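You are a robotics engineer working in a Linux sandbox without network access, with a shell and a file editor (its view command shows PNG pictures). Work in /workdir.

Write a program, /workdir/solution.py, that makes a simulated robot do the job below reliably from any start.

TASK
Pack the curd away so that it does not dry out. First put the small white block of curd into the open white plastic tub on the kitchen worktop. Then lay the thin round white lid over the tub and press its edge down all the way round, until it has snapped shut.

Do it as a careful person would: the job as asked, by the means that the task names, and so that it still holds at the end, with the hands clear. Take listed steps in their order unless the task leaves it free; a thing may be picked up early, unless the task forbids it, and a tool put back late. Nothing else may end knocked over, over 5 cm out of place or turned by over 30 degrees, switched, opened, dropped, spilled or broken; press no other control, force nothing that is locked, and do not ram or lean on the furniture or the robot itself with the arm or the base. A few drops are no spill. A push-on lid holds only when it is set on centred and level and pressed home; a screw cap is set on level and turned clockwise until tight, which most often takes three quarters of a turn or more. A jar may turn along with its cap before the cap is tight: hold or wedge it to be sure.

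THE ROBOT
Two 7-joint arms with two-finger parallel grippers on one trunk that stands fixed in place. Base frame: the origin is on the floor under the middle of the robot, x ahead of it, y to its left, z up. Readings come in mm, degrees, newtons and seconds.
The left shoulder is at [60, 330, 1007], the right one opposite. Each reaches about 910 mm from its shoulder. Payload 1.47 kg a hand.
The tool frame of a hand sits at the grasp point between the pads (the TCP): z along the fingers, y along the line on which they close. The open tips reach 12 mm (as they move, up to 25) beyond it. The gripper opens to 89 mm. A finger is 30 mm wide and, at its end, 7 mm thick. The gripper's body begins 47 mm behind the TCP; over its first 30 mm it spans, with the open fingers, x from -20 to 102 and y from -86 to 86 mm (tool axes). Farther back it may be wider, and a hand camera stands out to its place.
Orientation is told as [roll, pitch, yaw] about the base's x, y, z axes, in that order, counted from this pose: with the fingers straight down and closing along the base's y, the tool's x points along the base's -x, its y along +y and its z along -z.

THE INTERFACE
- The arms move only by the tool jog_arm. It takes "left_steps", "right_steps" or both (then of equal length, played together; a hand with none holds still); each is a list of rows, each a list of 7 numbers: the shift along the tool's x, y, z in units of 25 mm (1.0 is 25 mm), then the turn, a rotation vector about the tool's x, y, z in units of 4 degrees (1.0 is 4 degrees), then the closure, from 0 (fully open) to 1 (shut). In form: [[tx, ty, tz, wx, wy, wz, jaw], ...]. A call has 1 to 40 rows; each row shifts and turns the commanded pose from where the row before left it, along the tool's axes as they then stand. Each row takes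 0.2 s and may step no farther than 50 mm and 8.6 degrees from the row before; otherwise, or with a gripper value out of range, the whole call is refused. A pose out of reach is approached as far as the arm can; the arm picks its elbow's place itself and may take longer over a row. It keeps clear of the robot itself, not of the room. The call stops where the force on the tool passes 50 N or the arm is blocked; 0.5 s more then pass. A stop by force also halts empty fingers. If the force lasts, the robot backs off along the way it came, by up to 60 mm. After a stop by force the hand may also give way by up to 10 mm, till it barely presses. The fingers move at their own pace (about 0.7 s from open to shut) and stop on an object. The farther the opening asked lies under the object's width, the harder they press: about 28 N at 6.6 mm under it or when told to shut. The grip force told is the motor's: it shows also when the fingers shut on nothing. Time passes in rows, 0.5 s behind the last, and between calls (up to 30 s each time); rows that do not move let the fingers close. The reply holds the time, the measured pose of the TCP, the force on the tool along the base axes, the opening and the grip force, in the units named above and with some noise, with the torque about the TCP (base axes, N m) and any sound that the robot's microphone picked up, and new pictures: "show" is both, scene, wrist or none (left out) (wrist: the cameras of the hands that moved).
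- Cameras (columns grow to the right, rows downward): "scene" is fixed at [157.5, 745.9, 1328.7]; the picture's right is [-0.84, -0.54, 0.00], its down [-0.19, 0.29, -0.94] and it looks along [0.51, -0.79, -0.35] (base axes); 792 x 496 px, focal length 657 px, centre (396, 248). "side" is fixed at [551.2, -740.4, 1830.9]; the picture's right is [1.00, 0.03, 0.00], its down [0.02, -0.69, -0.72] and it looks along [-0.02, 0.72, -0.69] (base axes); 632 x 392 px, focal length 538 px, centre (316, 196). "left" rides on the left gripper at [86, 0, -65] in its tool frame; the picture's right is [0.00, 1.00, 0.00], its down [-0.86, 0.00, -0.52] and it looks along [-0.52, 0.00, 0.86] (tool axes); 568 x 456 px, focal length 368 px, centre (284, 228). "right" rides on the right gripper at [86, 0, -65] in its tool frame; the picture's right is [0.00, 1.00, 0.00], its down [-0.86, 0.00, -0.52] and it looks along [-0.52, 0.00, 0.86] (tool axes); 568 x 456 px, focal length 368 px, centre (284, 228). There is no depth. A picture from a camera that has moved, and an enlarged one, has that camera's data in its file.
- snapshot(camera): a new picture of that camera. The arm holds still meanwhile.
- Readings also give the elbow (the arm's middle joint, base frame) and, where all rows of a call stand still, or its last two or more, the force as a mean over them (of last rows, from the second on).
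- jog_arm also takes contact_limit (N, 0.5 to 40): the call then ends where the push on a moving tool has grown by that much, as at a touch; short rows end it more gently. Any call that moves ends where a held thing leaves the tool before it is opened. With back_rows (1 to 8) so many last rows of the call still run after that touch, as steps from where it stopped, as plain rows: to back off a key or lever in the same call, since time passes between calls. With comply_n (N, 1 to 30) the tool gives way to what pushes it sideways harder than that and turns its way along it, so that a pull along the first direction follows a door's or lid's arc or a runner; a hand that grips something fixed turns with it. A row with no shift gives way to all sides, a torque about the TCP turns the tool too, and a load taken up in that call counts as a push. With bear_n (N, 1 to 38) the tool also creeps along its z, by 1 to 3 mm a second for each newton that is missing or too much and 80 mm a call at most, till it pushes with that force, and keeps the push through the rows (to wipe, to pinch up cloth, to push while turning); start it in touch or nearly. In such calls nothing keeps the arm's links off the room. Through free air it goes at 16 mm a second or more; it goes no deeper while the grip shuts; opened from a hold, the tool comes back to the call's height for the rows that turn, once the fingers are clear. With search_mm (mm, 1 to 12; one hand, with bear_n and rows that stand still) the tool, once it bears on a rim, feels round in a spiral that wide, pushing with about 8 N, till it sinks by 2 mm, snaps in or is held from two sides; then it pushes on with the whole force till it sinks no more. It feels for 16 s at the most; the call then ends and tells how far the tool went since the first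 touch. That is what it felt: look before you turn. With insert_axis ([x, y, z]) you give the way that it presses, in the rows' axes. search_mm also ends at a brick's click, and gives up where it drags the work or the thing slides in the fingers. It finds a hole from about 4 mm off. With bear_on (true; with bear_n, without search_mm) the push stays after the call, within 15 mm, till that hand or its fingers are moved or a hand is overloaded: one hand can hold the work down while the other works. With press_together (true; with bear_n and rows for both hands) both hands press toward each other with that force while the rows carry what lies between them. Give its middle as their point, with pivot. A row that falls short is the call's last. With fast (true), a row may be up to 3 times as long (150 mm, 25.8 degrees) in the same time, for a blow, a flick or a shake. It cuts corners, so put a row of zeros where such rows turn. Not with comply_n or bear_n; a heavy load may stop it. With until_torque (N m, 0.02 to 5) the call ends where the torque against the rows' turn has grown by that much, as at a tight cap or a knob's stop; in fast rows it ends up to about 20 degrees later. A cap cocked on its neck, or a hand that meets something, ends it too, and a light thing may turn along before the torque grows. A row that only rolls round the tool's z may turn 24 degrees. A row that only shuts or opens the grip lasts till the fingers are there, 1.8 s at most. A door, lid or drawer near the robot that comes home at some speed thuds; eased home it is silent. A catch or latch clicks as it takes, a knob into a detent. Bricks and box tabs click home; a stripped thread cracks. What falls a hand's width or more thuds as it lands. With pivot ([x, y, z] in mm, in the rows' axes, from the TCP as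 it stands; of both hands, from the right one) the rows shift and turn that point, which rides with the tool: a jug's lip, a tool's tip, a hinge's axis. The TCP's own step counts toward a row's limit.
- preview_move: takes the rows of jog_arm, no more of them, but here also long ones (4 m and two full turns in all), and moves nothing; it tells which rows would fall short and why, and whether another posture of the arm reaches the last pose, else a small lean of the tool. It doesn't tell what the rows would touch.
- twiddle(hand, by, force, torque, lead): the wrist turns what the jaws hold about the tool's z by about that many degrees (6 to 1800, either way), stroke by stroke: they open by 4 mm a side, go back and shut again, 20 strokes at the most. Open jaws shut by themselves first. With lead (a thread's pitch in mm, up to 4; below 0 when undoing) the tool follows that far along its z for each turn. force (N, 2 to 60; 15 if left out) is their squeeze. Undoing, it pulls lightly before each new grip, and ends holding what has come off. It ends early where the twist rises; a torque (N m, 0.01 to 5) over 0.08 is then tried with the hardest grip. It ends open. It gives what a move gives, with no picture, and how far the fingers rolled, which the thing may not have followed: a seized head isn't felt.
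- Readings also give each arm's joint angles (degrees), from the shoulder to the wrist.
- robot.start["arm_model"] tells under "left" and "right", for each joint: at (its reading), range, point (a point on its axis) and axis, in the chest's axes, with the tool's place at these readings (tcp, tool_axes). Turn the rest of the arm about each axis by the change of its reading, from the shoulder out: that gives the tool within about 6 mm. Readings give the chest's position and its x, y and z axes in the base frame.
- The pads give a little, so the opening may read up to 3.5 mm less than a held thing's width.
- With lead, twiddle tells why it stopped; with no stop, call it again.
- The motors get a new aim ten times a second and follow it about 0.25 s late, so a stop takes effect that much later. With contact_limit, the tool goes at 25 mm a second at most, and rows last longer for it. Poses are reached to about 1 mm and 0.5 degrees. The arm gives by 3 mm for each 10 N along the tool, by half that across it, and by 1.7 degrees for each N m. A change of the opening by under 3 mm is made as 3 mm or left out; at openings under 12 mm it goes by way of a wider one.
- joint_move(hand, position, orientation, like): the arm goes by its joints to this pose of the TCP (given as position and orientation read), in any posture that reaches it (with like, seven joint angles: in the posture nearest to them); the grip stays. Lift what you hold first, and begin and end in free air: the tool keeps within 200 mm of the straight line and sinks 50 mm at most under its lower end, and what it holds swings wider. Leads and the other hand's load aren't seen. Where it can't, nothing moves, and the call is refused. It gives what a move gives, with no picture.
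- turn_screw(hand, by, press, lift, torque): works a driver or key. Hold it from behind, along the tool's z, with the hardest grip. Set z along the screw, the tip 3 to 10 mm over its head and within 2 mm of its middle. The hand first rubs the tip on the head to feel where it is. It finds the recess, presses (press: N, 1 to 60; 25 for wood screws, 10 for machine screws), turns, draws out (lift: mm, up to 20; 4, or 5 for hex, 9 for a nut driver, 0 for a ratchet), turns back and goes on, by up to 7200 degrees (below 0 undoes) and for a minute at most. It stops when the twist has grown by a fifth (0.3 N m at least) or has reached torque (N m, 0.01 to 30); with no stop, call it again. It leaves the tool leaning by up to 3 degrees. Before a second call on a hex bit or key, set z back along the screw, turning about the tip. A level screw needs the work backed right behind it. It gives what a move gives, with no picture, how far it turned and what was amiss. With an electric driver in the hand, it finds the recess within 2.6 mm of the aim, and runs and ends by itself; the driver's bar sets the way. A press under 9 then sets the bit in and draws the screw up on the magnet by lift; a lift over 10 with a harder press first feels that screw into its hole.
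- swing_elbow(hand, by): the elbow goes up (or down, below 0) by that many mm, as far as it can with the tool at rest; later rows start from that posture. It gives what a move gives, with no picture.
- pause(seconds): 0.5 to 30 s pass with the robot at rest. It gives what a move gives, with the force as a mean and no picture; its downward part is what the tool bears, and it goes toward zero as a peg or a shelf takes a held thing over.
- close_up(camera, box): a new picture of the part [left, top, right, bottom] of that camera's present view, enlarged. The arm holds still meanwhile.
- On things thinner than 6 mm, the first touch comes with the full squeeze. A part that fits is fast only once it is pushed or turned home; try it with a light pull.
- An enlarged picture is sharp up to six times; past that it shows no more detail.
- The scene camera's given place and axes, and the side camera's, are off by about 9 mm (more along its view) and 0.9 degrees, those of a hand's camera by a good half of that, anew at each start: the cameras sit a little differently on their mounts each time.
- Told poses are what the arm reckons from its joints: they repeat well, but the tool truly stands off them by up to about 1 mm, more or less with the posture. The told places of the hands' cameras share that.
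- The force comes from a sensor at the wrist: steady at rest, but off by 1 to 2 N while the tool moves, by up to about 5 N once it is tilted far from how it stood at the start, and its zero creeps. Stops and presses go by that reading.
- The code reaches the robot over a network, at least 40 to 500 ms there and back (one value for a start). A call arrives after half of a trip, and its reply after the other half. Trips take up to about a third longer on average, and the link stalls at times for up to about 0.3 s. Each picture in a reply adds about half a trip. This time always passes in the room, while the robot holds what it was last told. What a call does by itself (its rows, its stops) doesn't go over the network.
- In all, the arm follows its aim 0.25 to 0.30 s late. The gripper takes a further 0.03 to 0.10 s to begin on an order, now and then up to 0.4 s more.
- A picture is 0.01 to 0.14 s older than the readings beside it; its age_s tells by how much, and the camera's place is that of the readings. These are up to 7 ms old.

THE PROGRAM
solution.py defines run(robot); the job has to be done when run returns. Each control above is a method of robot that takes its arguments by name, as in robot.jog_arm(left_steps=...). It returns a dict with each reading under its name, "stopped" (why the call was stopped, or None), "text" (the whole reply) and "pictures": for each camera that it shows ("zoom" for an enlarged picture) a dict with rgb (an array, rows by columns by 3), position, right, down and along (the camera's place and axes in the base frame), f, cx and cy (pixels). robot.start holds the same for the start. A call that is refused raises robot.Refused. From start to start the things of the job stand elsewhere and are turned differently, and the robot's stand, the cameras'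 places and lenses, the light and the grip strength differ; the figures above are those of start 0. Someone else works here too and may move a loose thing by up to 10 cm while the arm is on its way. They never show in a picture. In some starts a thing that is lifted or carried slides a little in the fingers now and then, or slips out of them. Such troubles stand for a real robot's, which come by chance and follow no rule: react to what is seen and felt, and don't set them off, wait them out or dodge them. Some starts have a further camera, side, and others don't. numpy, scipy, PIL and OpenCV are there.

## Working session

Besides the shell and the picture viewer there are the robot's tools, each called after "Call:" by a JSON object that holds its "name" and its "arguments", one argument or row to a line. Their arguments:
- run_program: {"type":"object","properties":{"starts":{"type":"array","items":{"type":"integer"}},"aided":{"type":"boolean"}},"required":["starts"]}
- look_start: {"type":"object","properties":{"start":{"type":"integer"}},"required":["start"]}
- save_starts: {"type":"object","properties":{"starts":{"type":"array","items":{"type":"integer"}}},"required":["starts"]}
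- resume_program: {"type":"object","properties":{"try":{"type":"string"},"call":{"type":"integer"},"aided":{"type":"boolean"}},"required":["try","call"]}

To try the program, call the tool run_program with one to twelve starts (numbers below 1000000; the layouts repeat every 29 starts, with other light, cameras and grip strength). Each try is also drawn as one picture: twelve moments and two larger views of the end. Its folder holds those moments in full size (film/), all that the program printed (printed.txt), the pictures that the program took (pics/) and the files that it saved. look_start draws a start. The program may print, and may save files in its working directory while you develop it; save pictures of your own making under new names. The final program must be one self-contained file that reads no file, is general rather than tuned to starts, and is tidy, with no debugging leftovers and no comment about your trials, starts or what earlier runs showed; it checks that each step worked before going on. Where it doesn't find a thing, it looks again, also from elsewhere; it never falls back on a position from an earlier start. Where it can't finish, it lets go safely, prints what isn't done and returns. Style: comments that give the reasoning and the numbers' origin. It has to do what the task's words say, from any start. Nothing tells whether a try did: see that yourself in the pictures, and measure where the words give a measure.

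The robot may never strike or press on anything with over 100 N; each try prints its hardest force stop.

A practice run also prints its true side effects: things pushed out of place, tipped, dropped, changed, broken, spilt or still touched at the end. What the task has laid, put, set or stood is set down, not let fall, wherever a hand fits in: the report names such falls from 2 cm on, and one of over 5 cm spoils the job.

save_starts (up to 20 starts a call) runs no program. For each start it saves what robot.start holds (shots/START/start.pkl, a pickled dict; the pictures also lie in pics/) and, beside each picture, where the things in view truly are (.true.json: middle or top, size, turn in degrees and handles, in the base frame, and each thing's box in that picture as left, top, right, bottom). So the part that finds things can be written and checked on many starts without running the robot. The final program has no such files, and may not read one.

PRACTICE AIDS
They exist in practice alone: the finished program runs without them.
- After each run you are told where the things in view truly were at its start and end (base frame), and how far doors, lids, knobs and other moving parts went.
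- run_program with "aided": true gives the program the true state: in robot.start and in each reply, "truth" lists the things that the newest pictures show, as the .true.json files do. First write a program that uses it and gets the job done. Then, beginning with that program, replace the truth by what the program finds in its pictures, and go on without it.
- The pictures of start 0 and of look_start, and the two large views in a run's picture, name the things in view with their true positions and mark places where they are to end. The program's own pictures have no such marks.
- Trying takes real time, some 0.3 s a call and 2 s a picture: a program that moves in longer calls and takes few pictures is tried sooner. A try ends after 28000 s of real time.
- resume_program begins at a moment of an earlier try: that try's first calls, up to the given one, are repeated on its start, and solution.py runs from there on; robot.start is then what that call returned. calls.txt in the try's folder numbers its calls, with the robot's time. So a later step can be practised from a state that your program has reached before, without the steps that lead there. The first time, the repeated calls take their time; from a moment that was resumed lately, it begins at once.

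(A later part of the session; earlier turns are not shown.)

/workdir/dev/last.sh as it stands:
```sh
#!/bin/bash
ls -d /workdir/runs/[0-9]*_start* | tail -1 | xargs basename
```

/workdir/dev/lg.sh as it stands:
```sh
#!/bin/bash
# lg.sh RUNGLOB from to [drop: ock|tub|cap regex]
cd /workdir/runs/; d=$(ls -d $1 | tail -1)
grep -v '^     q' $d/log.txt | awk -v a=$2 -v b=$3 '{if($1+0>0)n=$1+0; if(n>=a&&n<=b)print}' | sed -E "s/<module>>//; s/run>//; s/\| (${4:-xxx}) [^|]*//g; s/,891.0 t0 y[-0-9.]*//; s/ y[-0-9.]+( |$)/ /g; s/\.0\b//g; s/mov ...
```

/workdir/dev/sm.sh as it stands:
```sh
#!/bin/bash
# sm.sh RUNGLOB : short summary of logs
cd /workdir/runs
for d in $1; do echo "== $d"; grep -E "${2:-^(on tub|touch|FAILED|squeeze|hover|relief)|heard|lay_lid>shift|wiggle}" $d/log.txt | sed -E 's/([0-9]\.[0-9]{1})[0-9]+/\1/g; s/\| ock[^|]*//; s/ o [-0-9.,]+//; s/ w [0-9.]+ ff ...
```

```bash
cd /workdir/dev; ./lg.sh $(./last.sh) 30 50 'ock' | grep -v "look>\|picture" | cut -c1-170; ./sm.sh $(./last.sh)
```

```text
30 close_tub>pinch_lid>grip r t316 p 471.1,-175.1,834.8 o -90.2,0,85.2 F -0.2,0,1.4 w 9.6 ff 27.8  | tub 656,111 | cap 559,-183,835 t180 
31 pinch_lid>mv r t318 p 472.1,-176.3,856.8 o -90,-0.1,85.2 F -0.4,0.1,0.3 w 9.6 ff 28.3  | tub 656,111 | cap 560,-183,857 t180 
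32 pinch_lid>mv r t319 p 522.1,-174.8,856.3 o -89.7,0.2,85.1 F -0.3,0.2,0.5 w 9.6 ff 28.7  | tub 656,111 | cap 610,-182,856 t180 
33 pinch_lid>mv r t323 p 591.7,-176.5,992 o -90.2,-0.1,84.6 F -0.1,-0.2,0.5 w 9.6 ff 27.5  | tub 656,111 | cap 679,-185,996 t177 
34 pinch_lid>mv r t327 p 591.5,-174.7,992 o 46.6,-90,-52.1 F 0.1,0.3,0.5 w 9.6 ff 27.3  | tub 656,111 | cap 679,-186,992 t90 
35 pinch_lid>mv r t328 p 591.5,-174.6,992.2 o 89.6,-58.3,-95.1 F 0.1,0.5,0.7 w 0 ff 22.5 STOP | tub 656,111 | cap 626,-223,835 t0 
   >> ['stopped in row 6 (right hand): the held thing left the tool; the commanded pose is now the measured one']
FAILED what the right hand held slipped out
37 back_off>shift>line r t332 p 521.8,-167.6,992.5 o 89.5,-58.5,-95 F 0,0.6,0.4 w 0 ff 22.4  | tub 656,111 | cap 626,-223,835 t0 
38 lid_on_tub>park>transfer r t335 p 400.2,-450.5,1190.2 o -0.1,20,-179.9 F 0,0.7,0.1 w 0 ff 22.3  | tub 656,111
on tub [-0.13282473 -0.10892738] 0.9833333333333333 0.930609204376321 False
astray [0. 0.] [0. 0.]
43 locate>park>transfer l t342 p 400.8,449.2,1189.9 o 0,19.9,179.8 F -0.1,-0.4,-0.4 w 88.8 ff 0  | tub 656,111
49 close_tub>draw_lid_to_edge>grip r t350 p 586.5,-230.9,1019.3 o 0,31.3,-169.2 F -0.1,0.4,0.1 w 39.6 ff 0  | tub 656,111 | cap 626,-223,835 t0 
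50 close_tub>draw_lid_to_edge>transfer r t354 p 634.3,-218,915.9 o 0,-8,29.9 F -0.3,0,0.2 w 39.6 ff 0.1  | tub 656,111 | cap 626,-223,835 t0 
== 059_start13
on tub [-0.3 0.1] 1 0.9 False
FAILED what the right hand held slipped out
on tub [-0.1 -0.1] 0.9 0.9 False
89 lay_lid>shift>line r t434 p 527.5,132.7,977.8 | tub 652,113 y65 | cap 654,113,955 t3 y114
90 lay_lid>shift>line r t436 p 503.2,137,1007.9 | tub 652,113 y65 | cap 654,113,955 t3 y114
on tub [-2.9 1.7] 1 0.9 True
touch [0. 0.] 959.8; touch [48. 0.] 956.8; touch [2.9e-15 4.8e+01] 959.5; touch [-4.8e+01 5.8e-15] 961.3; touch [-8.8e-15 -4.8e+01] 959.4; touch [ 0.4 -0] 959.9; on tub [-1.6 2.9] 1 0.9 True
touch [0. 0.] 957; touch [ 0. -0.] 957.2;  >> ['heard: snap']
hover [-1.1 2] 0.6 0.9 true [-1.9 -0]; touch [ 25.7 -30.6] 955.9; hover [ 2.6 -2] 0.8 0.9 true [ 0.1 -2.1]; touch [ 37.6 -13.5] 955.9; hover [-1.5 0.9] 0.6 0.9 true [-2.5 -0.1]; touch [39.3 6.9] 955.9; hover [3.6 0.2] 0.7 0.9 true [ 2 -1.1]; touch [-39.3 -7] 955.9; hover [ 0.8 -0.5] 0.7 0.9 true [-0.6 -1.3 ]; touch [-37.6 13.5] 956; hover [ 0.8 -0.8] 0.7 0.9 true [-0.4 -1.7]; touch [-25.8 30.5] 955.9; on tub [0.6 0] 1 0.9 True
```

```bash
cd /workdir/dev; ls; wc -l p1_base.py p2_robot.py p3_vision.py p4_find.py p5_job.py dbg.py; cat b.sh
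```

```text
C.pkl
L.pkl
R0.pkl
R1.pkl
b.sh
dbg.py
e1.py
e10.py
e11.py
e12.py
e13.py
e14.py
e15.py
e16.py
e17.py
e18.py
e19.py
e2.py
e20.py
e21.py
e22.py
e23.py
e24.py
e25.py
e26.py
e27.py
e28.py
e29.py
e3.py
e4.py
e5.py
e6.py
e7.py
e8.py
e9.py
ed.py
last.sh
lg.sh
lib.py
mk.sh
mont.py
p1_base.py
p2_robot.py
p3_vision.py
p4_find.py
p5_job.py
par.py
rs.py
sm.sh
t1.py
t10.py
t11.py
t12.py
t13.py
t14.py
t15.py
t16.py
t17.py
t18.py
t19.py
t2.py
t20.py
t21.py
t22.py
t23.py
t24.py
t25.py
t26.py
t27.py
t28.py
t29.py
t3.py
t30.py
t31.py
t32.py
t33.py
t34.py
t4.py
t5.py
t6.py
t7.py
t8.py
t9.py
tl.py
x.sh
  285 p1_base.py
  247 p2_robot.py
  123 p3_vision.py
  189 p4_find.py
  732 p5_job.py
   31 dbg.py
 1607 total
#!/bin/bash
cd /workdir/dev; ./mk.sh p1_base.py p2_robot.py p3_vision.py p4_find.py p5_job.py dbg.py "$@"
```

```bash
cd /workdir/dev; cat p1_base.py p2_robot.py
```

```text
"""Put the curd into the tub, lay the lid on and press it shut.

Plan
  1. Look down on the worktop, find the furniture, tub, lid and curd, and correct the mounts
     of the two hand cameras from several views of a circle of known size.
  2. Take the curd gently by its top and lower it as far into the tub as the hand fits.
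  3. The lid is wider than the jaws: draw it over the worktop's edge, pinch it by its faces,
     hook its far edge over the tub's rim and draw the fingers out.
  4. Press across the lid until it snaps, then press its edge down all the way round.
Each step is checked by camera or touch and repeated from a fresh look if it failed.

Units are mm, degrees and newtons, in the base frame unless the tool frame is named.
"""
import contextlib
import functools
import itertools

import cv2
import numpy as np
from scipy.optimize import least_squares
from scipy.spatial.transform import Rotation

# Measured sizes of the things.
TOP = 830.0                       # height of the worktop
RIM = TOP + 122.0                 # height of the tub's rim
TUB_FLOOR = TOP + 4.0
TUB_R, TUB_FOOT_R = 67.0, 60.5    # outer radius at the rim and at the foot
LID_R, LID_H = 71.0, 9.7
LID_SEATED = RIM + 5.0            # the lid's top when its skirt hangs round the rim
CURD_W, CURD_H = 53.5, 40.0       # a lumpy block, 55 by 52 in plan
CURD_R = 33.0                     # to its corners

OVERLAP = 30.0                    # the fingertips reach this far down the curd, well past its bulge
BITE = 10.0                       # how far they reach in over the lid's edge
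LAID = RIM + 25.0                 # height of the pinch when laying: the lower finger, up to 15 mm thick, clears the rim
DIP = 9.0                         # from that height, this slope puts the lid's far edge down on the rim
OVERSHOOT = 6.0                   # it is lowered this far beyond the middle, so that the far skirt drops outside the rim
TWIST = 14.0                      # a lid that binds is turned this far either way
ASTRAY = 22.0                     # a tub that the robot has moved farther than this is slid back
CARRY = RIM + 35.0                # height of the underside of what is carried over the tub

OPEN = 89.0                       # widest opening of the jaws
CAMERA = np.array([86.0, 0.0, -65.0])              # a hand's camera in the tool frame
CAMERA_TILT = 31.2                                 # it looks this far from the tool's z, toward the fingers
WRIST = 270.0                                      # from the TCP back to the wrist
STRETCHED = 22.0                                   # the elbow's reading when the arm is nearly straight
DOWN = np.diag([-1.0, 1.0, -1.0])                  # the tool's axes at orientation [0, 0, 0]
UP = np.array([0.0, 0.0, 1.0])
ANY_WAY = np.array([180, 135, 225, 90, 270, 0])    # turns of a downward hand from the line of reach, the easiest first
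SEESAW = np.array([90, 270, 110, 70, 290, 250, 130, 50, 310, 230])    # those that put its fingers about in line with a bearing
NOTHING = np.zeros((0, 4))                         # the load of an empty hand
SIDE = {"left": 1, "right": -1}
OTHER = {"left": "right", "right": "left"}


class Failed(Exception):
    """A step could not be done; the message says why."""


class OutOfReach(Failed):
    """A hand or its camera cannot be brought to a place."""


# ---------------------------------------------------------------- geometry

def at(xy, z):
    return np.array([xy[0], xy[1], z], float)


def bearing(degrees):
    """Level unit vector(s) at this angle from the base's x."""
    a = np.radians(degrees)
    return np.stack([np.cos(a), np.sin(a), np.zeros_like(a)], -1)


def turn(vector):
    return Rotation.from_rotvec(vector, degrees=True).as_matrix()


def turn_between(a, b):
    """Rotation vector, in a's axes, that takes the axes a to the axes b."""
    return Rotation.from_matrix(a.T @ b).as_rotvec(degrees=True)


def distance(a, b):
    """Distance in plan."""
    return float(np.hypot(a[0] - b[0], a[1] - b[1]))


def downward(yaw, lean=0.0, sideways=0.0):
    """Fingers down and the camera on the side opposite to the bearing `yaw`.

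    `lean` swings the fingertips toward that bearing and keeps the closing line level;
    `sideways` swings them along the closing line.
    """
    return turn(UP * yaw) @ turn([sideways, 0, 0]) @ turn([0, -lean, 0]) @ DOWN


def level(heading, dip=0.0):
    """Fingers pointing along `heading`, `dip` below level, one over the other; camera on the left."""
    z = bearing(heading) * np.cos(np.radians(dip)) - UP * np.sin(np.radians(dip))
    x = bearing(heading + 90.0)
    return np.column_stack([x, np.cross(z, x), z])


def tip_reach(width):
    """How far the fingertips stand beyond the TCP. They swing on 55 mm links: 12 open, 25 nearly shut."""
    return np.sqrt(55.0 ** 2 - (width / 2 - 9.0) ** 2) - 30.0


PINCHED = np.array([0.0, 0.0, tip_reach(LID_H) - BITE + LID_R])    # the held lid's middle in the tool frame


def fingertip(axes, width):
    """From the TCP to the middle of the fingertips' lowest edge (a finger is 30 mm wide)."""
    return axes @ [-15.0 * np.clip(axes[2, 0] / 0.05, -1, 1), 0.0, tip_reach(width)]


@functools.lru_cache(maxsize=64)
def hand_balls(width):
    """The hand as balls (x, y, z, radius) in the tool frame, measured from pictures of it."""
    tip, half = tip_reach(width), width / 2
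    knuckle = np.array([48.0 + 0.37 * width, -46.0 - 0.0021 * width ** 2])
    root = np.array([half + 10, tip - 45])
    balls = []
    for s in (-1, 1):
        for x in (-11, 0, 11):
            balls += [(x, s * (half + 4), tip - 4, 4), (x, s * (half + 6), tip - 16, 6),
                      (x, s * (half + 6), tip - 30, 6)]
        balls += [(0, s * y, z, 7) for y, z in np.linspace(root, knuckle, 6)]
        balls += [(0, s * y, z, 8) for y, z in np.linspace(knuckle, (50, -80), 3)]
        balls += [(x, s * y, -57, 10) for x in (-13, 13) for y in (0, 21, 42)]
        balls += [(0, s * 22, -82, 30), (0, s * 17, -118, 35)]
        balls += [(-45, s * 8, z, 14) for z in (-91, -111)]           # box opposite the camera
    balls += [(0, 0, -155, 40), (0, 0, -195, 42)]                     # flange and wrist
    balls += [(45, 0, -113, 7), (58, 0, -104, 7), (71, 0, -96, 7)]    # the camera's strut
    balls += [(92, 0, -74, 22), (100, 0, -84, 20)]                    # the camera
    return np.array(balls, float)


def lid_balls(centre):
    """The lid between level fingers as balls in the tool frame, thick enough to cover its sag."""
    ring = (LID_R - 8) * bearing(np.arange(0, 360, 20.0))[:, [0, 2, 1]]
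    return np.column_stack([centre + np.vstack([ring, ring / 2]), np.full(36, 8.0)])


def placed(balls, position, axes):
    return np.column_stack([balls[:, :3] @ axes.T + position, balls[:, 3]])


class Arm:
    """Kinematics of one arm, from the model in robot.start."""

    def __init__(self, start, hand):
        model = start["arm_model"][hand]
        chest, origin = np.array(start["chest axes"]).T, np.array(start["chest position"])
        self.zero = np.array(model["at"])
        self.low, self.high = np.array(model["range"]).T
        self.points = np.array(model["point"]) @ chest.T + origin
        self.axes = np.array(model["axis"]) @ chest.T
        self.axes /= np.linalg.norm(self.axes, axis=1)[:, None]
        self.tcp = chest @ model["tcp"] + origin
        self.tool = chest @ np.array(model["tool_axes"]).T

    def forward(self, joints):
        """The TCP, the tool's axes, and each joint's point and axis."""
        rotation, shift, points, axes = np.eye(3), np.zeros(3), [], []
        for step, point, axis in zip(turn(self.axes * (joints - self.zero)[:, None]),
                                     self.points, self.axes):
            points.append(rotation @ point + shift)
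            axes.append(rotation @ axis)
            shift = shift + rotation @ (point - step @ point)
            rotation = rotation @ step
        return rotation @ self.tcp + shift, rotation @ self.tool, np.array(points), np.array(axes)

    def solve(self, position, axes, seed, relax=0):
        """Joint angles near `seed` for a pose, or None.

        For the first `relax` rounds the spare freedom lifts the elbow and keeps off the joints' ends.
        """
        joints, low, high = np.array(seed, float), self.low + 6, self.high - 6
        for k in range(relax + 25):
            tcp, tool, points, joint_axes = self.forward(joints)
            error = np.r_[(position - tcp) / 300, np.radians(tool @ turn_between(tool, axes))]
            if k >= relax and np.abs(error).max() < 0.002:
                return joints
            jacobian = np.vstack([np.cross(joint_axes, tcp - points).T / 300, joint_axes.T])
            wish = np.zeros(7)
            if k < relax:
                wish[:3] = 0.3 * np.cross(joint_axes[:3], points[3] - points[:3])[:, 2] / 300
                wish += 0.02 * (np.maximum(low + 15 - joints, 0) - np.maximum(joints - high + 15, 0))
            for _ in range(2):    # a joint that would pass its end is left out on the second go
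                inverse = jacobian.T @ np.linalg.inv(jacobian @ jacobian.T + 1e-3 * np.eye(6))
                step = np.degrees(inverse @ (error - jacobian @ wish) + wish)
                stuck = ((joints <= low) & (step < 0)) | ((joints >= high) & (step > 0))
                if not stuck.any():
                    break
                jacobian[:, stuck], wish[stuck] = 0, 0
            joints = np.clip(joints + step * min(1, 20 / (np.abs(step).max() + 1e-9)), low, high)
        return None

    def postures(self, position, axes):
        """Elbow-up postures for a pose: the wrist unflipped for a downward hand, flipped for a level one."""
        reach = position - self.points[0]
        if np.linalg.norm(position - WRIST * axes[:, 2] - self.points[1]) > 800:    # far out of reach
            return []
        swing = np.degrees(np.arctan2(reach[1], reach[0])) * np.sign(self.axes[0, 2])
        flat = axes[2, 2] > -0.35
        found = []
        for twist, bend in [(-140, 70), (140, 70)] if flat else [(0, 70)]:
            seed = np.array([swing, 25, 0, 120 if flat else 95, twist, bend, 0], float)
            _, tool, _, joint_axes = self.forward(seed)
            roll = turn_between(tool, axes)[2] * np.sign(joint_axes[6] @ tool[:, 2])
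            for last in [roll] if abs(roll) < 130 else [roll, -roll]:
                seed[6] = np.clip(last, -160, 160)
                joints = self.solve(position, axes, seed, relax=20)
                if joints is not None and joints[3] > STRETCHED + 6:
                    found.append(joints)
        return found

    def roll(self, joints):
        """Postures along half a turn of the hand about its fingers, the way that the last joint has room for."""
        return joints - np.outer(np.linspace(0, np.copysign(180, joints[6]), 13), np.eye(7)[6])

    def balls(self, joints):
        """Elbow, forearm and wrist as balls; the radii take in the motors' housings."""
        _, _, points, axes = self.forward(joints)
        elbow, wrist = points[3], points[5]
        kink = wrist - axes[4] * ((wrist - elbow) @ axes[4]) * 0.75
        head = points[6] + axes[6] * ((wrist - points[6]) @ axes[6])
        return np.array([[*elbow, 75], [*wrist, 68], [*head, 55]]
                        + [[*p, 55] for p in np.linspace(kink, wrist, 5)[:-1]])


class Room:
    """What the hands must keep clear of. The robot stands square to the worktop.

    Three landmarks are found in the pictures: the worktop's front edge, the seam between its
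    two slabs (the wire rack is fixed to the right one) and the side of the wooden crate (the
    stereo stands behind it). The furniture is measured from them.
    """

    def __init__(self, edge, crate, seam=None):
        self.edge, self.crate = edge, crate
        self.stereo = crate - 240                               # the stereo's right side
        self.end = -415.0 if seam is None else seam - 615       # the worktop's right end
        self.tub = None
        e, s, far = edge, self.stereo, 2000
        rack = far if seam is None else seam - 113
        self.worktop = np.array([[e - 1, far, -far, far, 0, TOP]], float)
        self.furniture = np.array([
            [e + 262, far, s - 3, far, TOP, 1168],                      # stereo
            [e + 245, far, s + 12, far, 865, 965],                      # its cassette flaps
            [e + 235, far, s + 20, far, 995, 1045],                     # its knobs
            [e + 320, far, s, far, 1168, 1340],                         # what stands on it
            [e + 290, far, -far, rack, TOP, 1350],                      # wire rack
            [e + 250, far, -far, far, 1340, far],                       # wall cupboards
            [e - 17, e + 237, crate, far, TOP, 945],                    # crate
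            [e - 17, e + 27, crate, crate + 40, TOP, 1002],             # its corner posts
            [e + 195, e + 237, crate, crate + 40, TOP, 1002],
            [e - 17, e + 237, crate + 380, crate + 420, TOP, 1002],
            [e - 40, far, -far, self.end - 30, 0, 1000],                # side table with baskets
            [-200, 135, -430, 430, 0, 742],                             # the robot's own stand
        ], float)

    def clearance(self, balls, tub=True, worktop=True):
        """Smallest gap between the balls and the room."""
        boxes = np.vstack([self.furniture, self.worktop]) if worktop else self.furniture
        p, r = balls[:, None, :3], balls[:, 3]
        out = np.maximum(np.maximum(boxes[:, 0::2] - p, p - boxes[:, 1::2]), 0)
        gap = (np.linalg.norm(out, axis=2).min(1) - r).min()
        if tub and self.tub is not None:
            wall = np.interp(balls[:, 2], [TOP, RIM], [TUB_FOOT_R, TUB_R]) + 1
            radial = np.maximum(np.hypot(*(balls[:, :2] - self.tub).T) - wall, 0)
            gap = min(gap, (np.hypot(radial, np.maximum(balls[:, 2] - LID_SEATED, 0)) - r).min())
        return float(gap)


def wall_gap(balls):
    """Smallest gap between the balls and the wall of the open tub, with its axis at x = y = 0."""
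    heights = np.minimum(balls[:, 2], RIM)
    wall = np.interp(heights, [TOP, RIM], [TUB_FOOT_R, TUB_R]) - 1.5
    return float((np.hypot(np.hypot(*balls[:, :2].T) - wall, balls[:, 2] - heights) - balls[:, 3]).min())


# ---------------------------------------------------------------- moving

class Hands:
    """The robot's controls as moves to poses, with the latest readings."""

    def __init__(self, robot):
        self.robot = robot
        self.state = dict(robot.start)
        self.arms = {hand: Arm(robot.start, hand) for hand in SIDE}
        self.asked = {hand: OPEN for hand in SIDE}                # the opening last asked for
        self.load = {hand: NOTHING for hand in SIDE}              # what it holds, as balls in the tool frame
        self.mount = {hand: np.zeros(6) for hand in SIDE}         # correction of its camera
        self.zero = {hand: 0.0 for hand in SIDE}                  # the push that it reads in free air
        self.room = Room(edge=500.0, crate=200.0)                 # on the safe side, until it is seen
        self.snapped = False                                      # the lid has been heard to snap
        self.knocked = False                                      # the robot may have moved the tub since the last look

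    def call(self, control, **arguments):
        reply = getattr(self.robot, control)(**arguments)
        self.state.update(reply)
        self.snapped |= any(line.startswith("heard") and "snap" in line
                            for line in reply["text"].splitlines())
        return reply

    def pose(self, hand):
        angles = self.state[hand + "_orientation"]
        return (np.array(self.state[hand + "_position"], float),
                Rotation.from_euler("xyz", angles, degrees=True).as_matrix() @ DOWN)

    def joints(self, hand):
        return np.array(self.state[hand + "_joint angles"], float)

    def width(self, hand):
        return self.state[hand + "_gripper_width"]

    def squeeze(self, hand):
        """The grip force as a mean of three readings, since one alone is off by 0.3 N."""
        return np.mean([self.call("pause", seconds=0.5)[hand + "_finger_force"] for _ in range(3)])

    def holds(self, hand):
        """True while what the hand took is still between its fingers."""
        if len(self.load[hand]) > 0:
            if self.width(hand) < 5 or self.state[hand + "_finger_force"] < 0.7 and self.squeeze(hand) < 0.7:
                self.load[hand], self.knocked = NOTHING, True
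        return len(self.load[hand]) > 0

    def check_held(self, hand):
        if not self.holds(hand):
            raise Failed(f"what the {hand} hand held slipped out")

    def shape(self, hand):
        balls = hand_balls(self.width(hand))
        return np.vstack([balls, self.load[hand]]) if self.holds(hand) else balls

    def closure(self, hand):
        return float(np.clip(1 - self.asked[hand] / OPEN, 0, 1))

    def grip(self, hand, width):
        if abs(width - self.asked[hand]) > 1:
            self.asked[hand] = width
            self.call("jog_arm", **{hand + "_steps": [[0.0] * 6 + [self.closure(hand)]] * 3})

    def line(self, hand, position, axes=None, step=25.0, **options):
        """Straight to a pose, `step` mm a row. True if the move was stopped on the way."""
        for _ in range(4):
            start, now = self.pose(hand)
            spin = np.zeros(3) if axes is None else turn_between(now, axes)
            count = int(np.clip(np.ceil(max(np.linalg.norm(position - start) / step,
                                            np.linalg.norm(spin) / 6.0)), 1, 39))
            rows = []
            for _ in range(count):
                shift = now.T @ (position - start) / count
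                rows.append([*map(float, shift / 25), *map(float, spin / count / 4), self.closure(hand)])
                now = now @ turn(spin / count)
            rows.append([0.0] * 6 + [self.closure(hand)])
            stopped = self.call("jog_arm", **{hand + "_steps": rows}, **options)["stopped"]
            if not self.load_shifted(hand, stopped):
                return bool(stopped)
        return True

    def load_shifted(self, hand, stopped):
        """True if a move was stopped only because the load shifted between the pads, so that it may go on."""
        if "left the tool" not in str(stopped):
            return False
        self.call("pause", seconds=0.5)
        if len(self.load[hand]) > 0:
            self.check_held(hand)
        return True

    def move(self, hand, position, axes=None, step=25.0, within=3.0):
        """A straight move through free air, which has to arrive."""
        for _ in range(3):
            if self.line(hand, position, axes, step):
                break
            if np.linalg.norm(self.pose(hand)[0] - position) < within:
                return
        raise Failed(f"the {hand} hand did not get where it was sent")

    def shift(self, hand, by, step=15.0, **options):
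        return self.line(hand, self.pose(hand)[0] + by, step=step, **options)

    def touch_down(self, hand, position, axes):
        """Come down slowly on something that is expected under this pose. True if it was met."""
        self.move(hand, position + 14 * UP, axes)
        self.zero[hand] = -axes[:, 2] @ self.call("pause", seconds=0.5)[hand + "_contact_force"]
        return self.line(hand, position - 8 * UP, axes, step=1.0, contact_limit=2.0)

    def rub(self, hand, goal, axes, force, step):
        """After touch_down: go on level to this place, bearing down with `force`."""
        bear = float(max(force + self.zero[hand], 1.0))
        self.line(hand, at(goal, self.pose(hand)[0][2]), axes, step, bear_n=bear)

    def gap(self, hand, joints, shape=None, **what):
        """Smallest gap between the room and the arm with its hand, in this posture."""
        arm = self.arms[hand]
        shape = self.shape(hand) if shape is None else shape
        return min(self.room.clearance(placed(shape, *arm.forward(joints)[:2]), **what),
                   self.room.clearance(arm.balls(joints)))

    def posture(self, hand, position, axes, margin=20.0, shape=None):
        """The posture with the highest elbow that keeps `margin` from the room, or None."""
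        arm = self.arms[hand]
        shape = self.shape(hand) if shape is None else shape
        if self.room.clearance(placed(shape, position, axes)) <= margin:
            return None
        free = [q for q in arm.postures(position, axes) if self.gap(hand, q, shape) > margin]
        return max(free, key=lambda q: arm.forward(q)[2][3, 2], default=None)

    def sweep(self, hand, joints, positions, shape=None, axes=None, **what):
        """Smallest gap while the tool goes from this posture straight through the positions; -1 if it cannot.

        On the first leg it turns to `axes`, if they are given.
        """
        arm = self.arms[hand]
        start, now = arm.forward(joints)[:2]
        spin, least = np.zeros(3) if axes is None else turn_between(now, axes), np.inf
        for end in positions:
            count = int(max(np.linalg.norm(end - start) / 20, np.linalg.norm(spin) / 10)) + 1
            for position in np.linspace(start, end, count + 1)[1:]:
                now = now @ turn(spin / count)
                joints = arm.solve(position, now, joints)
                if joints is None or joints[3] < STRETCHED:
                    return -1.0
                least = min(least, self.gap(hand, joints, shape, **what))
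            start, spin = end, np.zeros(3)
        return least

    def route(self, hand, joints, barred):
        """Postures that lead to this one through free air, by way of a higher or nearer place if need be.

        `barred` lists pairs of postures between which the robot has refused to go.
        """
        arm, now = self.arms[hand], tuple(self.joints(hand))

        def detours(q):
            position, axes = arm.forward(q)[:2]
            for x, z in ((position[0] - 25, position[2] + 70), (position[0] - 50, 1070),
                         (self.room.edge + 130, 1070), (self.room.edge - 60, 1130)):
                aside = arm.solve(np.array([min(position[0], x), position[1], max(position[2], z)]), axes, q)
                if aside is not None:
                    yield tuple(aside)

        @functools.cache
        def gap(a, b):
            """The smallest gap on a leg; it counts as wide if it is hardly less than at an end."""
            if any(np.abs(np.subtract((a, b), leg)).max() < 15 for leg in barred):
                return -1.0
            gaps = [self.gap(hand, q) for q in np.linspace(a, b, 25)]
            return np.inf if min(gaps) > min(gaps[0], gaps[-1]) - 2 else min(gaps)

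        stops = [*detours(np.array(now)), *list(detours(joints))[::-1]]
        if barred:    # a long swing is easier in two halves
            stops.append(tuple((now + joints) / 2))
        stops = [q for q in stops if self.gap(hand, np.array(q)) > 12]
        for margin, count in itertools.product((20.0, 10.0), range(5)):
            for route in itertools.combinations(stops, count):
                route += (tuple(joints),)
                if all(gap(a, b) > margin for a, b in zip((now,) + route, route)):
                    return route
        raise Failed(f"no free way for the {hand} arm")

    def transfer(self, hand, joints):
        """To a posture in free air, by the joints."""
        barred = []
        for _ in range(6):
            if np.abs(joints - self.joints(hand)).max() < 1:
                return
            for stop in self.route(hand, joints, barred):
                position, axes = self.arms[hand].forward(np.array(stop))[:2]
                angles = Rotation.from_matrix(axes @ DOWN).as_euler("xyz", degrees=True)
                try:
                    stopped = self.call("joint_move", hand=hand, position=position.tolist(),
                                        orientation=angles.tolist(), like=[*map(float, stop)])["stopped"]
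                except self.robot.Refused:
                    barred.append((self.joints(hand), stop))
                    break
                if self.load_shifted(hand, stopped):
                    break
                if stopped:
                    raise Failed(f"the {hand} arm was stopped on its way")
            else:
                return
        raise Failed(f"the robot finds no way for the {hand} arm")

    def back_off(self, hand):
        """Into free air after a step went wrong: straight up over the tub, elsewhere back along the fingers."""
        position, axes = self.pose(hand)
        if position[2] < RIM + 50 and position[0] > self.room.edge - 70:
            in_tub = self.room.tub is not None and distance(position, self.room.tub) < 45 and axes[2, 2] < -0.5
            if in_tub or self.holds(hand) and position[2] > RIM:
                self.shift(hand, (RIM + (85 if in_tub else 50) - position[2]) * UP)
            elif not self.holds(hand) or axes[2, 2] < -0.5:
                self.shift(hand, -70 * axes[:, 2])

    def park(self, hand):
        """Out of the other hand's way, beside the robot and short of the worktop."""
        position = np.array([400.0, 450.0 * SIDE[hand], 1190.0])
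        if np.linalg.norm(self.pose(hand)[0] - position) > 20:
            self.transfer(hand, self.arms[hand].postures(position, downward(180, -20))[0])

    def picture(self, hand):
        return View(self.call("snapshot", camera=hand)["pictures"][hand], self.mount[hand], self.shape(hand))

    def azimuth(self, hand, point):
        reach = point[:2] - self.arms[hand].points[1, :2]
        return float(np.degrees(np.arctan2(reach[1], reach[0])))

    def look(self, hand, point, height=280.0, swing=0.0, slant=0.0, around=0.0):
        """A picture of `point` from `height` above it.

        The camera leans back by `slant`, or as much more as the room and the reach demand;
        `swing` turns the hand about the line of sight, `around` takes it round the point.
        """
        shape = self.shape(hand) if self.holds(hand) else hand_balls(OPEN)
        for more, higher in itertools.product((0, 8, 16, 24, 32, 40), (0, 70)):
            for toward in (self.azimuth(hand, point) + around, 0.0):
                tip = turn(-(slant + more) * bearing(toward + 90))
                axes = tip @ downward(180 + toward + swing, -CAMERA_TILT)
                joints = self.posture(hand, point + (height + higher) * tip @ UP - axes @ CAMERA, axes, 20.0, shape)
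                if joints is not None:
                    self.transfer(hand, joints)
                    if not self.holds(hand):    # open fingers leave the middle of the picture free
                        self.grip(hand, OPEN)
                    return self.picture(hand)
        raise OutOfReach(f"the {hand} camera cannot be brought over {np.round(point[:2])}")
```

```bash
cd /workdir/dev; cat p3_vision.py p4_find.py
```

```text
# ---------------------------------------------------------------- seeing

class View:
    """A picture with its camera; `mount` (a shift and a turn in the camera's axes) corrects the told place."""

    def __init__(self, picture, mount, hand):
        self.picture, self.hand = picture, hand    # `hand`: the balls of the hand and its load
        told = np.array([picture["right"], picture["down"], picture["along"]], float)
        self.position = picture["position"] + mount[:3] @ told
        self.axes = turn(mount[3:]).T @ told
        self.f, self.centre = picture["f"], np.array([picture["cx"], picture["cy"]])
        self._colours = None

    def remounted(self, mount):
        return View(self.picture, mount, self.hand)

    def colours(self):
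        """The picture, smoothed, plus 12 to damp the grain in the dark; NaN where the fingers are."""
        if self._colours is None:
            image = cv2.GaussianBlur(self.picture["rgb"].astype(np.float32), (0, 0), 0.7) + 12
            fingers = np.zeros(image.shape[:2], np.uint8)
            sight = turn([0, -CAMERA_TILT, 0]) @ turn([0, 0, 90])
            for (x, y, z), r in zip((self.hand[:, :3] - CAMERA) @ sight, self.hand[:, 3]):
                if z > 40:    # 6 mm are added for the error of the mount
                    u, v = self.centre + self.f * np.array([x, y]) / z
                    cv2.circle(fingers, (int(u), int(v)), int(self.f * (r + 6) / z), 1, -1)
            image[fingers > 0] = np.nan
            self._colours = image
        return self._colours

    def pixel(self, points):
        local = (points - self.position) @ self.axes.T
        return self.centre + self.f * local[..., :2] / np.maximum(local[..., 2:], 1.0)

    def on_plane(self, pixels, z):
        rays = np.concatenate([(pixels - self.centre) / self.f, np.ones_like(pixels[..., :1])], -1) @ self.axes
        return self.position + rays * ((z - self.position[2]) / rays[..., 2])[..., None]

    def sample(self, points):
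        """The colours where a grid of points shows; NaN where it does not."""
        pixels = (self.pixel(points) - 0.5).astype(np.float32)
        return cv2.remap(self.colours(), pixels[..., 0], pixels[..., 1], cv2.INTER_LINEAR,
                         borderValue=(np.nan,) * 3)

    def plan(self, z, xs, ys):
        """The picture as a map of the plane at height z: rows along x, columns along y."""
        x, y = np.meshgrid(xs, ys, indexing="ij")
        return self.sample(np.stack([x, y, np.full_like(x, z)], -1))


def brightness(colours):
    """On a log scale, so that differences do not depend on the light."""
    return np.log(colours.mean(-1))


class Ring:
    """A level circle fitted to the outline of the lid, or of the tub's rim or foot.

    `share` is the part of the round on which the outline was found, `scale` its size over the true
    size (more than 1: it is nearer to the camera than thought).
    """

    def __init__(self, view, centre, radius, z):
        self.view, self.centre, self.scale, self.share = view, np.array(centre[:2], float), 1.0, 0.0
        around = bearing(np.arange(0, 360, 3.0))
        play = 0.002 if radius == TUB_FOOT_R else 0.08    # a short arc does not tell its size
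        for band in (7.0, 4.0, 2.5):
            heights = np.full(len(around), float(z))
            if radius == LID_R:    # where the lid's skirt faces the camera, its foot is the outline
                facing = around @ (view.position - at(self.centre, z)) > radius
                heights -= np.where(facing, LID_H, 1.0)
            offsets = np.arange(-band, band + 0.01, 0.25)
            points = at(self.centre, 0) + around[:, None] * (radius * self.scale + offsets)[:, None]
            points[..., 2] = heights[:, None]
            slope = np.nan_to_num(np.gradient(brightness(view.sample(points)), 0.25, axis=1))
            slope = cv2.GaussianBlur(slope, (0, 0), 1.5, sigmaY=0.5)
            # White things end in a fall of brightness. The tub's rim may instead show as a
            # rise, 1 mm farther in, against its own shaded inside.
            strength = np.maximum(-slope, 0.6 * slope) if radius == TUB_R else -slope
            best, rows = strength.argmax(1), np.arange(len(around))
            good = (strength[rows, best] > 0.015) & (best > 0) & (best < len(offsets) - 1)
            if radius == TUB_FOOT_R:    # only the side that faces the camera shows
                good &= around @ (view.position - at(self.centre, z)) > radius + 30
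            if good.sum() < 20:
                self.share = 0.0
                return
            self.pixels = view.pixel(points[rows, best])[good]
            self.radii = (radius - 1.0 * (slope[rows, best] > 0))[good]
            self.heights = heights[good]
            fit = least_squares(lambda g: self.misfit(view, g[:2], g[2]), [*self.centre, self.scale],
                                bounds=([-np.inf, -np.inf, 1 - play], [np.inf, np.inf, 1 + play]),
                                x_scale=[1, 1, 0.015], loss="cauchy", f_scale=1.0)
            self.centre, self.scale = fit.x[:2], fit.x[2]
            self.share = float((np.abs(fit.fun) < 1.2).sum() / len(around))

    def misfit(self, view, centre, scale=1.0):
        return np.hypot(*(view.on_plane(self.pixels, self.heights)[:, :2] - centre).T) - self.radii * scale


def find_ring(view, radius, z, near, within, beyond=0.0):
    """The best circle of this radius at height z whose centre is `beyond` to `within` mm from `near`."""
    cell, half = 2.0, within + radius + 10
    xs, ys = (np.arange(c - half, c + half, cell) for c in near[:2])
    image = brightness(view.plan(z - (LID_H / 2 if radius == LID_R else 0), xs, ys))
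    gx, gy = (np.nan_to_num(g) for g in np.gradient(image))
    # Every edge votes with its direction, doubled so that its sign does not matter; faint edges vote less.
    slope = gx + 1j * gy
    votes = slope ** 2 / (np.abs(slope) ** 2 + 0.02 ** 2)
    span = np.arange(-int(radius / cell) - 3, int(radius / cell) + 4) * cell
    spoke = span[:, None] + 1j * span[None, :]
    kernel = np.exp(-((np.abs(spoke) - radius) / 2.5) ** 2) * np.exp(2j * np.angle(spoke))
    score = sum(cv2.filter2D(part(votes).astype(np.float32), -1, part(kernel).astype(np.float32),
                             borderType=cv2.BORDER_CONSTANT) for part in (np.real, np.imag))
    away = np.hypot(xs[:, None] - near[0], ys[None, :] - near[1])
    score[(away > within) | (away < beyond)] = -np.inf
    rings = []
    for _ in range(3):
        i, j = np.unravel_index(score.argmax(), score.shape)
        rings.append(Ring(view, (xs[i], ys[j]), radius, z))
        score[max(i - 3, 0):i + 4, max(j - 3, 0):j + 4] = -np.inf
    return max(rings, key=lambda ring: ring.share)


def fit_mount(rings):
    """The camera's mount that makes several views of one circle agree, and the worst view's misfit."""
    def misfits(guess):
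        return [ring.misfit(ring.view.remounted(guess[:6]), guess[6:]) for ring in rings]

    def residuals(guess):
        # A view is good to about 0.5 mm, however many points it has; the mount is told to 5 to 8 mm and 0.5 degrees.
        views = [np.arcsinh(m / 1.5) * 1.5 / (0.5 * np.sqrt(len(m) / 2)) for m in misfits(guess)]
        return np.concatenate(views + [guess[:3] / [5.0, 5.0, 8.0], guess[3:6] / 0.5])

    best = least_squares(residuals, np.r_[np.zeros(6), rings[0].centre]).x
    return best[:6], max(np.median(np.abs(m)) for m in misfits(best))


def tint(colours):
    """Red against green and blue against green, on a log scale: the same in light and shade."""
    logs = np.log(colours)
    return logs[..., [0, 2]] - logs[..., [1]]


def find_edge(view, near, within, ys):
    """The x of the worktop's front edge, where its grey gives way to the floor, or None."""
    xs = np.arange(near - within, near + within + 20, 0.5)
    colours = view.plan(TOP, xs, ys)
    if np.isfinite(colours[-30:, :, 0]).mean() < 0.2:
        return None
    grey = np.nanmedian(tint(colours[-30:]), axis=(0, 1))
    seen = np.isfinite(colours[..., 0])
    like = np.linalg.norm(np.nan_to_num(tint(colours)) - grey, axis=-1) < 0.11
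    votes = ((like & seen).sum(1) - 0.5 * seen.sum(1)) / len(ys)
    # The edge is the cut that leaves the most grey behind it and the least before it.
    cut = np.cumsum(votes).argmin()
    if not 8 < cut < len(xs) - 30 or votes[cut - 8:cut].mean() > -0.1:
        return None
    return float(xs[cut])


def find_crate(view, edge):
    """The y of the crate's side, the first orange wood left of the worktop's middle, or of the view's end."""
    ys = np.arange(100.0, 700.0, 2.0)
    colours = view.plan(TOP, np.arange(edge + 50, edge + 200, 2.0), ys)
    shades = tint(colours)
    grey = np.nanmedian(shades[:, ys < 220], axis=(0, 1))
    wood = (shades - grey) @ [1, -1] > 0.18
    blocked = wood.mean(0) + np.isnan(colours[..., 0]).mean(0) > 0.7
    return float(ys[blocked.argmax()] if blocked.any() else ys[-1])


def find_seam(views, edge, crate):
    """The y of the groove that runs from the worktop's edge to the wall, or None."""
    xs, ys = np.arange(edge + 10, edge + 260, 4.0), np.arange(-200.0, crate - 30, 0.5)
    scores = []
    for view in views:
        image = brightness(view.plan(TOP, xs, ys))
        groove = np.nan_to_num(np.minimum(np.roll(image, 6, 1), np.roll(image, -6, 1)) - image)
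        scores.append((cv2.dilate(groove, np.ones((1, 5), np.uint8)) > 0.04).mean(0))
    score = np.max(scores, 0)
    return float(ys[score.argmax()]) if score.max() > 0.35 else None


def silhouette(view, z, xs, ys, rounds):
    """Which cells of a plan at height z are covered by the hull of these (centre, radius, height) circles."""
    points = np.vstack([at(c, h) + r * bearing(np.arange(0, 360, 10.0)) for c, r, h in rounds])
    flat = view.on_plane(view.pixel(points), z)
    cells = np.column_stack([(flat[:, 1] - ys[0]) / (ys[1] - ys[0]), (flat[:, 0] - xs[0]) / (xs[1] - xs[0])])
    hull = cv2.convexHull(np.clip(cells, -1e4, 1e4).round().astype(np.int32))
    return cv2.fillConvexPoly(np.zeros((len(xs), len(ys)), np.uint8), hull, 1) > 0


def block_reach(view, centre, yaw, ways):
    """How far a curd-sized block at this place seems to reach along each way, on the plane through its middle."""
    corners, z = np.array(list(itertools.product((-1, 1), repeat=3)), float), TOP + CURD_H / 2
    body = np.vstack([corners * [CURD_W / 2 - 4, CURD_W / 2 - 4, CURD_H / 2 - 7],
                      corners * [CURD_W / 2 - 11, CURD_W / 2 - 11, CURD_H / 2],
                      bearing(np.arange(0, 360, 90.0)) * CURD_W / 2])
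    return ((view.on_plane(view.pixel(at(centre, z) + body @ turn(UP * yaw).T), z)[:, :2] - centre) @ ways.T).max(0)


def fit_block(view, outline):
    """Centre, turn and misfit of the curd-sized block whose outline is nearest to this one."""
    ways = bearing(np.arange(0, 360, 10.0))[:, :2]
    middle, fits = (outline.max(0) + outline.min(0)) / 2, []
    for yaw in range(0, 90, 3):
        gap = ((outline - middle) @ ways.T).max(0) - block_reach(view, middle, yaw, ways)
        shift = 2 * gap @ ways / len(ways)
        rest = gap - ways @ shift
        fits.append((np.hypot(rest.std(), 0.5 * rest.mean()), yaw, middle + shift))
    misfit, yaw, centre = min(fits, key=lambda fit: fit[0])
    return centre, float(yaw), float(misfit)


def trace_outline(view, centre, z):
    """The closed line round `centre` along which the brightness falls most sharply, shaded flanks included."""
    ways, radii = bearing(np.arange(0, 360, 5.0)), np.arange(18.0, 52.0, 0.5)
    points = at(centre, z) + ways[:, None] * radii[:, None]
    fall = np.nan_to_num(-np.gradient(brightness(view.sample(points)), axis=1))
    gain = np.sqrt(np.maximum(fall - cv2.blur(fall, (17, 1)), 0))    # sharp steps count, slopes do not
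    cost = 0.015 * np.abs(radii[:, None] - radii) ** 1.5
    total, links = np.zeros(len(radii)), []
    for row in np.tile(gain, (3, 1)):    # three times round, so that the middle lap closes on itself
        links.append((total - cost).argmax(1))
        total = (total - cost).max(1) + row
    path = [total.argmax()]
    for link in links[:0:-1]:
        path.append(link[path[-1]])
    return points[np.arange(len(ways)), path[::-1][len(ways):2 * len(ways)], :2]


def outline_step(view, centre, outline):
    """The fall of brightness across an outline that 70 % of it reach; only the curd has a sharp one all round."""
    out = (outline - centre) / np.linalg.norm(outline - centre, axis=1)[:, None]
    sides = np.insert(outline + np.array([-3, 3])[:, None, None] * out, 2, TOP + CURD_H / 2, axis=2)
    inner, outer = brightness(view.sample(sides))
    return np.percentile(np.nan_to_num(inner - outer, nan=0.2), 30)


def find_curd(view, room, lid):
    """Centre, turn and outline of the best curd-like bright patch on the worktop, or None."""
    z, cell = TOP + CURD_H / 2, 3.0
    xs, ys = np.arange(room.edge - 60, room.edge + 500, cell), np.arange(-560.0, room.crate + 60, cell)
    colours = cv2.GaussianBlur(view.plan(z, xs, ys), (3, 3), 1.0)
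    x, y = np.meshgrid(xs, ys, indexing="ij")
    free = np.isfinite(colours[..., 0]) & (x > room.edge + 5) & (y < room.crate)
    free &= (x < room.edge + 285) | (y < room.stereo + 15)
    if room.tub is not None:
        free &= ~silhouette(view, z, xs, ys, [(room.tub, TUB_FOOT_R + 7, TOP), (room.tub, TUB_R + 7, RIM)])
    if lid is not None:
        free &= ~silhouette(view, z, xs, ys, [(lid, LID_R + 7, TOP), (lid, LID_R + 7, TOP + LID_H)])
    if free.sum() < 700:
        return None
    pale = np.linalg.norm(np.nan_to_num(tint(colours)) - np.median(tint(colours[free]), 0), axis=-1) < 0.2
    image = np.where(free & pale, brightness(colours), np.nan)

    def ring(radius):
        """For each cell, the brightness at twelve places round it, in rising order; unseen ones last."""
        steps = np.round(radius / cell * bearing(np.arange(0, 360, 30.0))[:, :2]).astype(int)
        return np.sort([np.roll(image, step, (0, 1)) for step in steps], 0)

    # The curd is a third brighter than the grey worktop: most of its top outshines most of its surround.
    inside, outside = ring(13.0), ring(46.0)
    seen = np.isfinite(outside).sum(0)
    contrast = inside[3] - np.take_along_axis(outside, (seen * 0.75).astype(int)[None], 0)[0]
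    contrast = np.where((seen >= 4) & np.isfinite(inside[8]), contrast, 0)
    found = []
    for _ in range(4):
        best, peak = contrast.argmax(), contrast.max()
        if peak < 0.15:
            break
        near = np.hypot(x - x.flat[best], y - y.flat[best]) < 35
        centre = np.array([grid[near & (contrast > 0.7 * peak)].mean() for grid in (x, y)])
        for _ in range(2):
            outline = trace_outline(view, centre, z)
            centre, yaw, misfit = fit_block(view, outline)
        step = outline_step(view, centre, outline)
        if misfit < 4.5 and step > 0.15:
            found.append((misfit - 5 * peak - 3 * step, (centre, yaw, outline)))
        contrast[near] = 0
    return min(found, key=lambda fit: fit[0])[1] if found else None


def curd_is_at(view, centre, yaw):
    """True if, nearly all round the outline that the curd would have there, it is brighter inside than outside."""
    ways = bearing(np.arange(0, 360, 10.0))
    reach = block_reach(view, centre, yaw, ways[:, :2])
    inner, outer = brightness(view.sample(at(centre, TOP + CURD_H / 2) + ways * (reach + [[-14], [6]])[..., None]))
    log('curd_is_at', np.round(np.nanpercentile(inner - outer, [10, 25, 50]), 2), np.isfinite(inner - outer).sum())
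    return np.nanpercentile(inner - outer, 25) > 0.1


def disc(view, centre, radius, z):
    """Brightness on a 1 mm grid over a level disc; NaN outside it."""
    span = np.arange(-radius, radius + 1.0)
    image = brightness(view.plan(z, centre[0] + span, centre[1] + span))
    return np.where(np.hypot(span[:, None], span) <= radius, image, np.nan)


def is_covered(view, centre):
    """True if an even surface lies at the height of the rim; an open tub is shaded inside."""
    low, high = np.nanpercentile(disc(view, centre, 55, RIM), [10, 90])
    return high - low < 0.2


def floor_relief(view, centre):
    """How uneven the middle of the tub's floor looks. Bare, it is smooth; the curd shows its outline."""
    image = disc(view, centre, 44, TUB_FLOOR + CURD_H / 2)
    fine, coarse = (cv2.GaussianBlur(image, (k, k), sigma) for k, sigma in ((5, 1.2), (13, 3.5)))
    return float(np.nanpercentile(np.abs(fine - coarse), 93))
```

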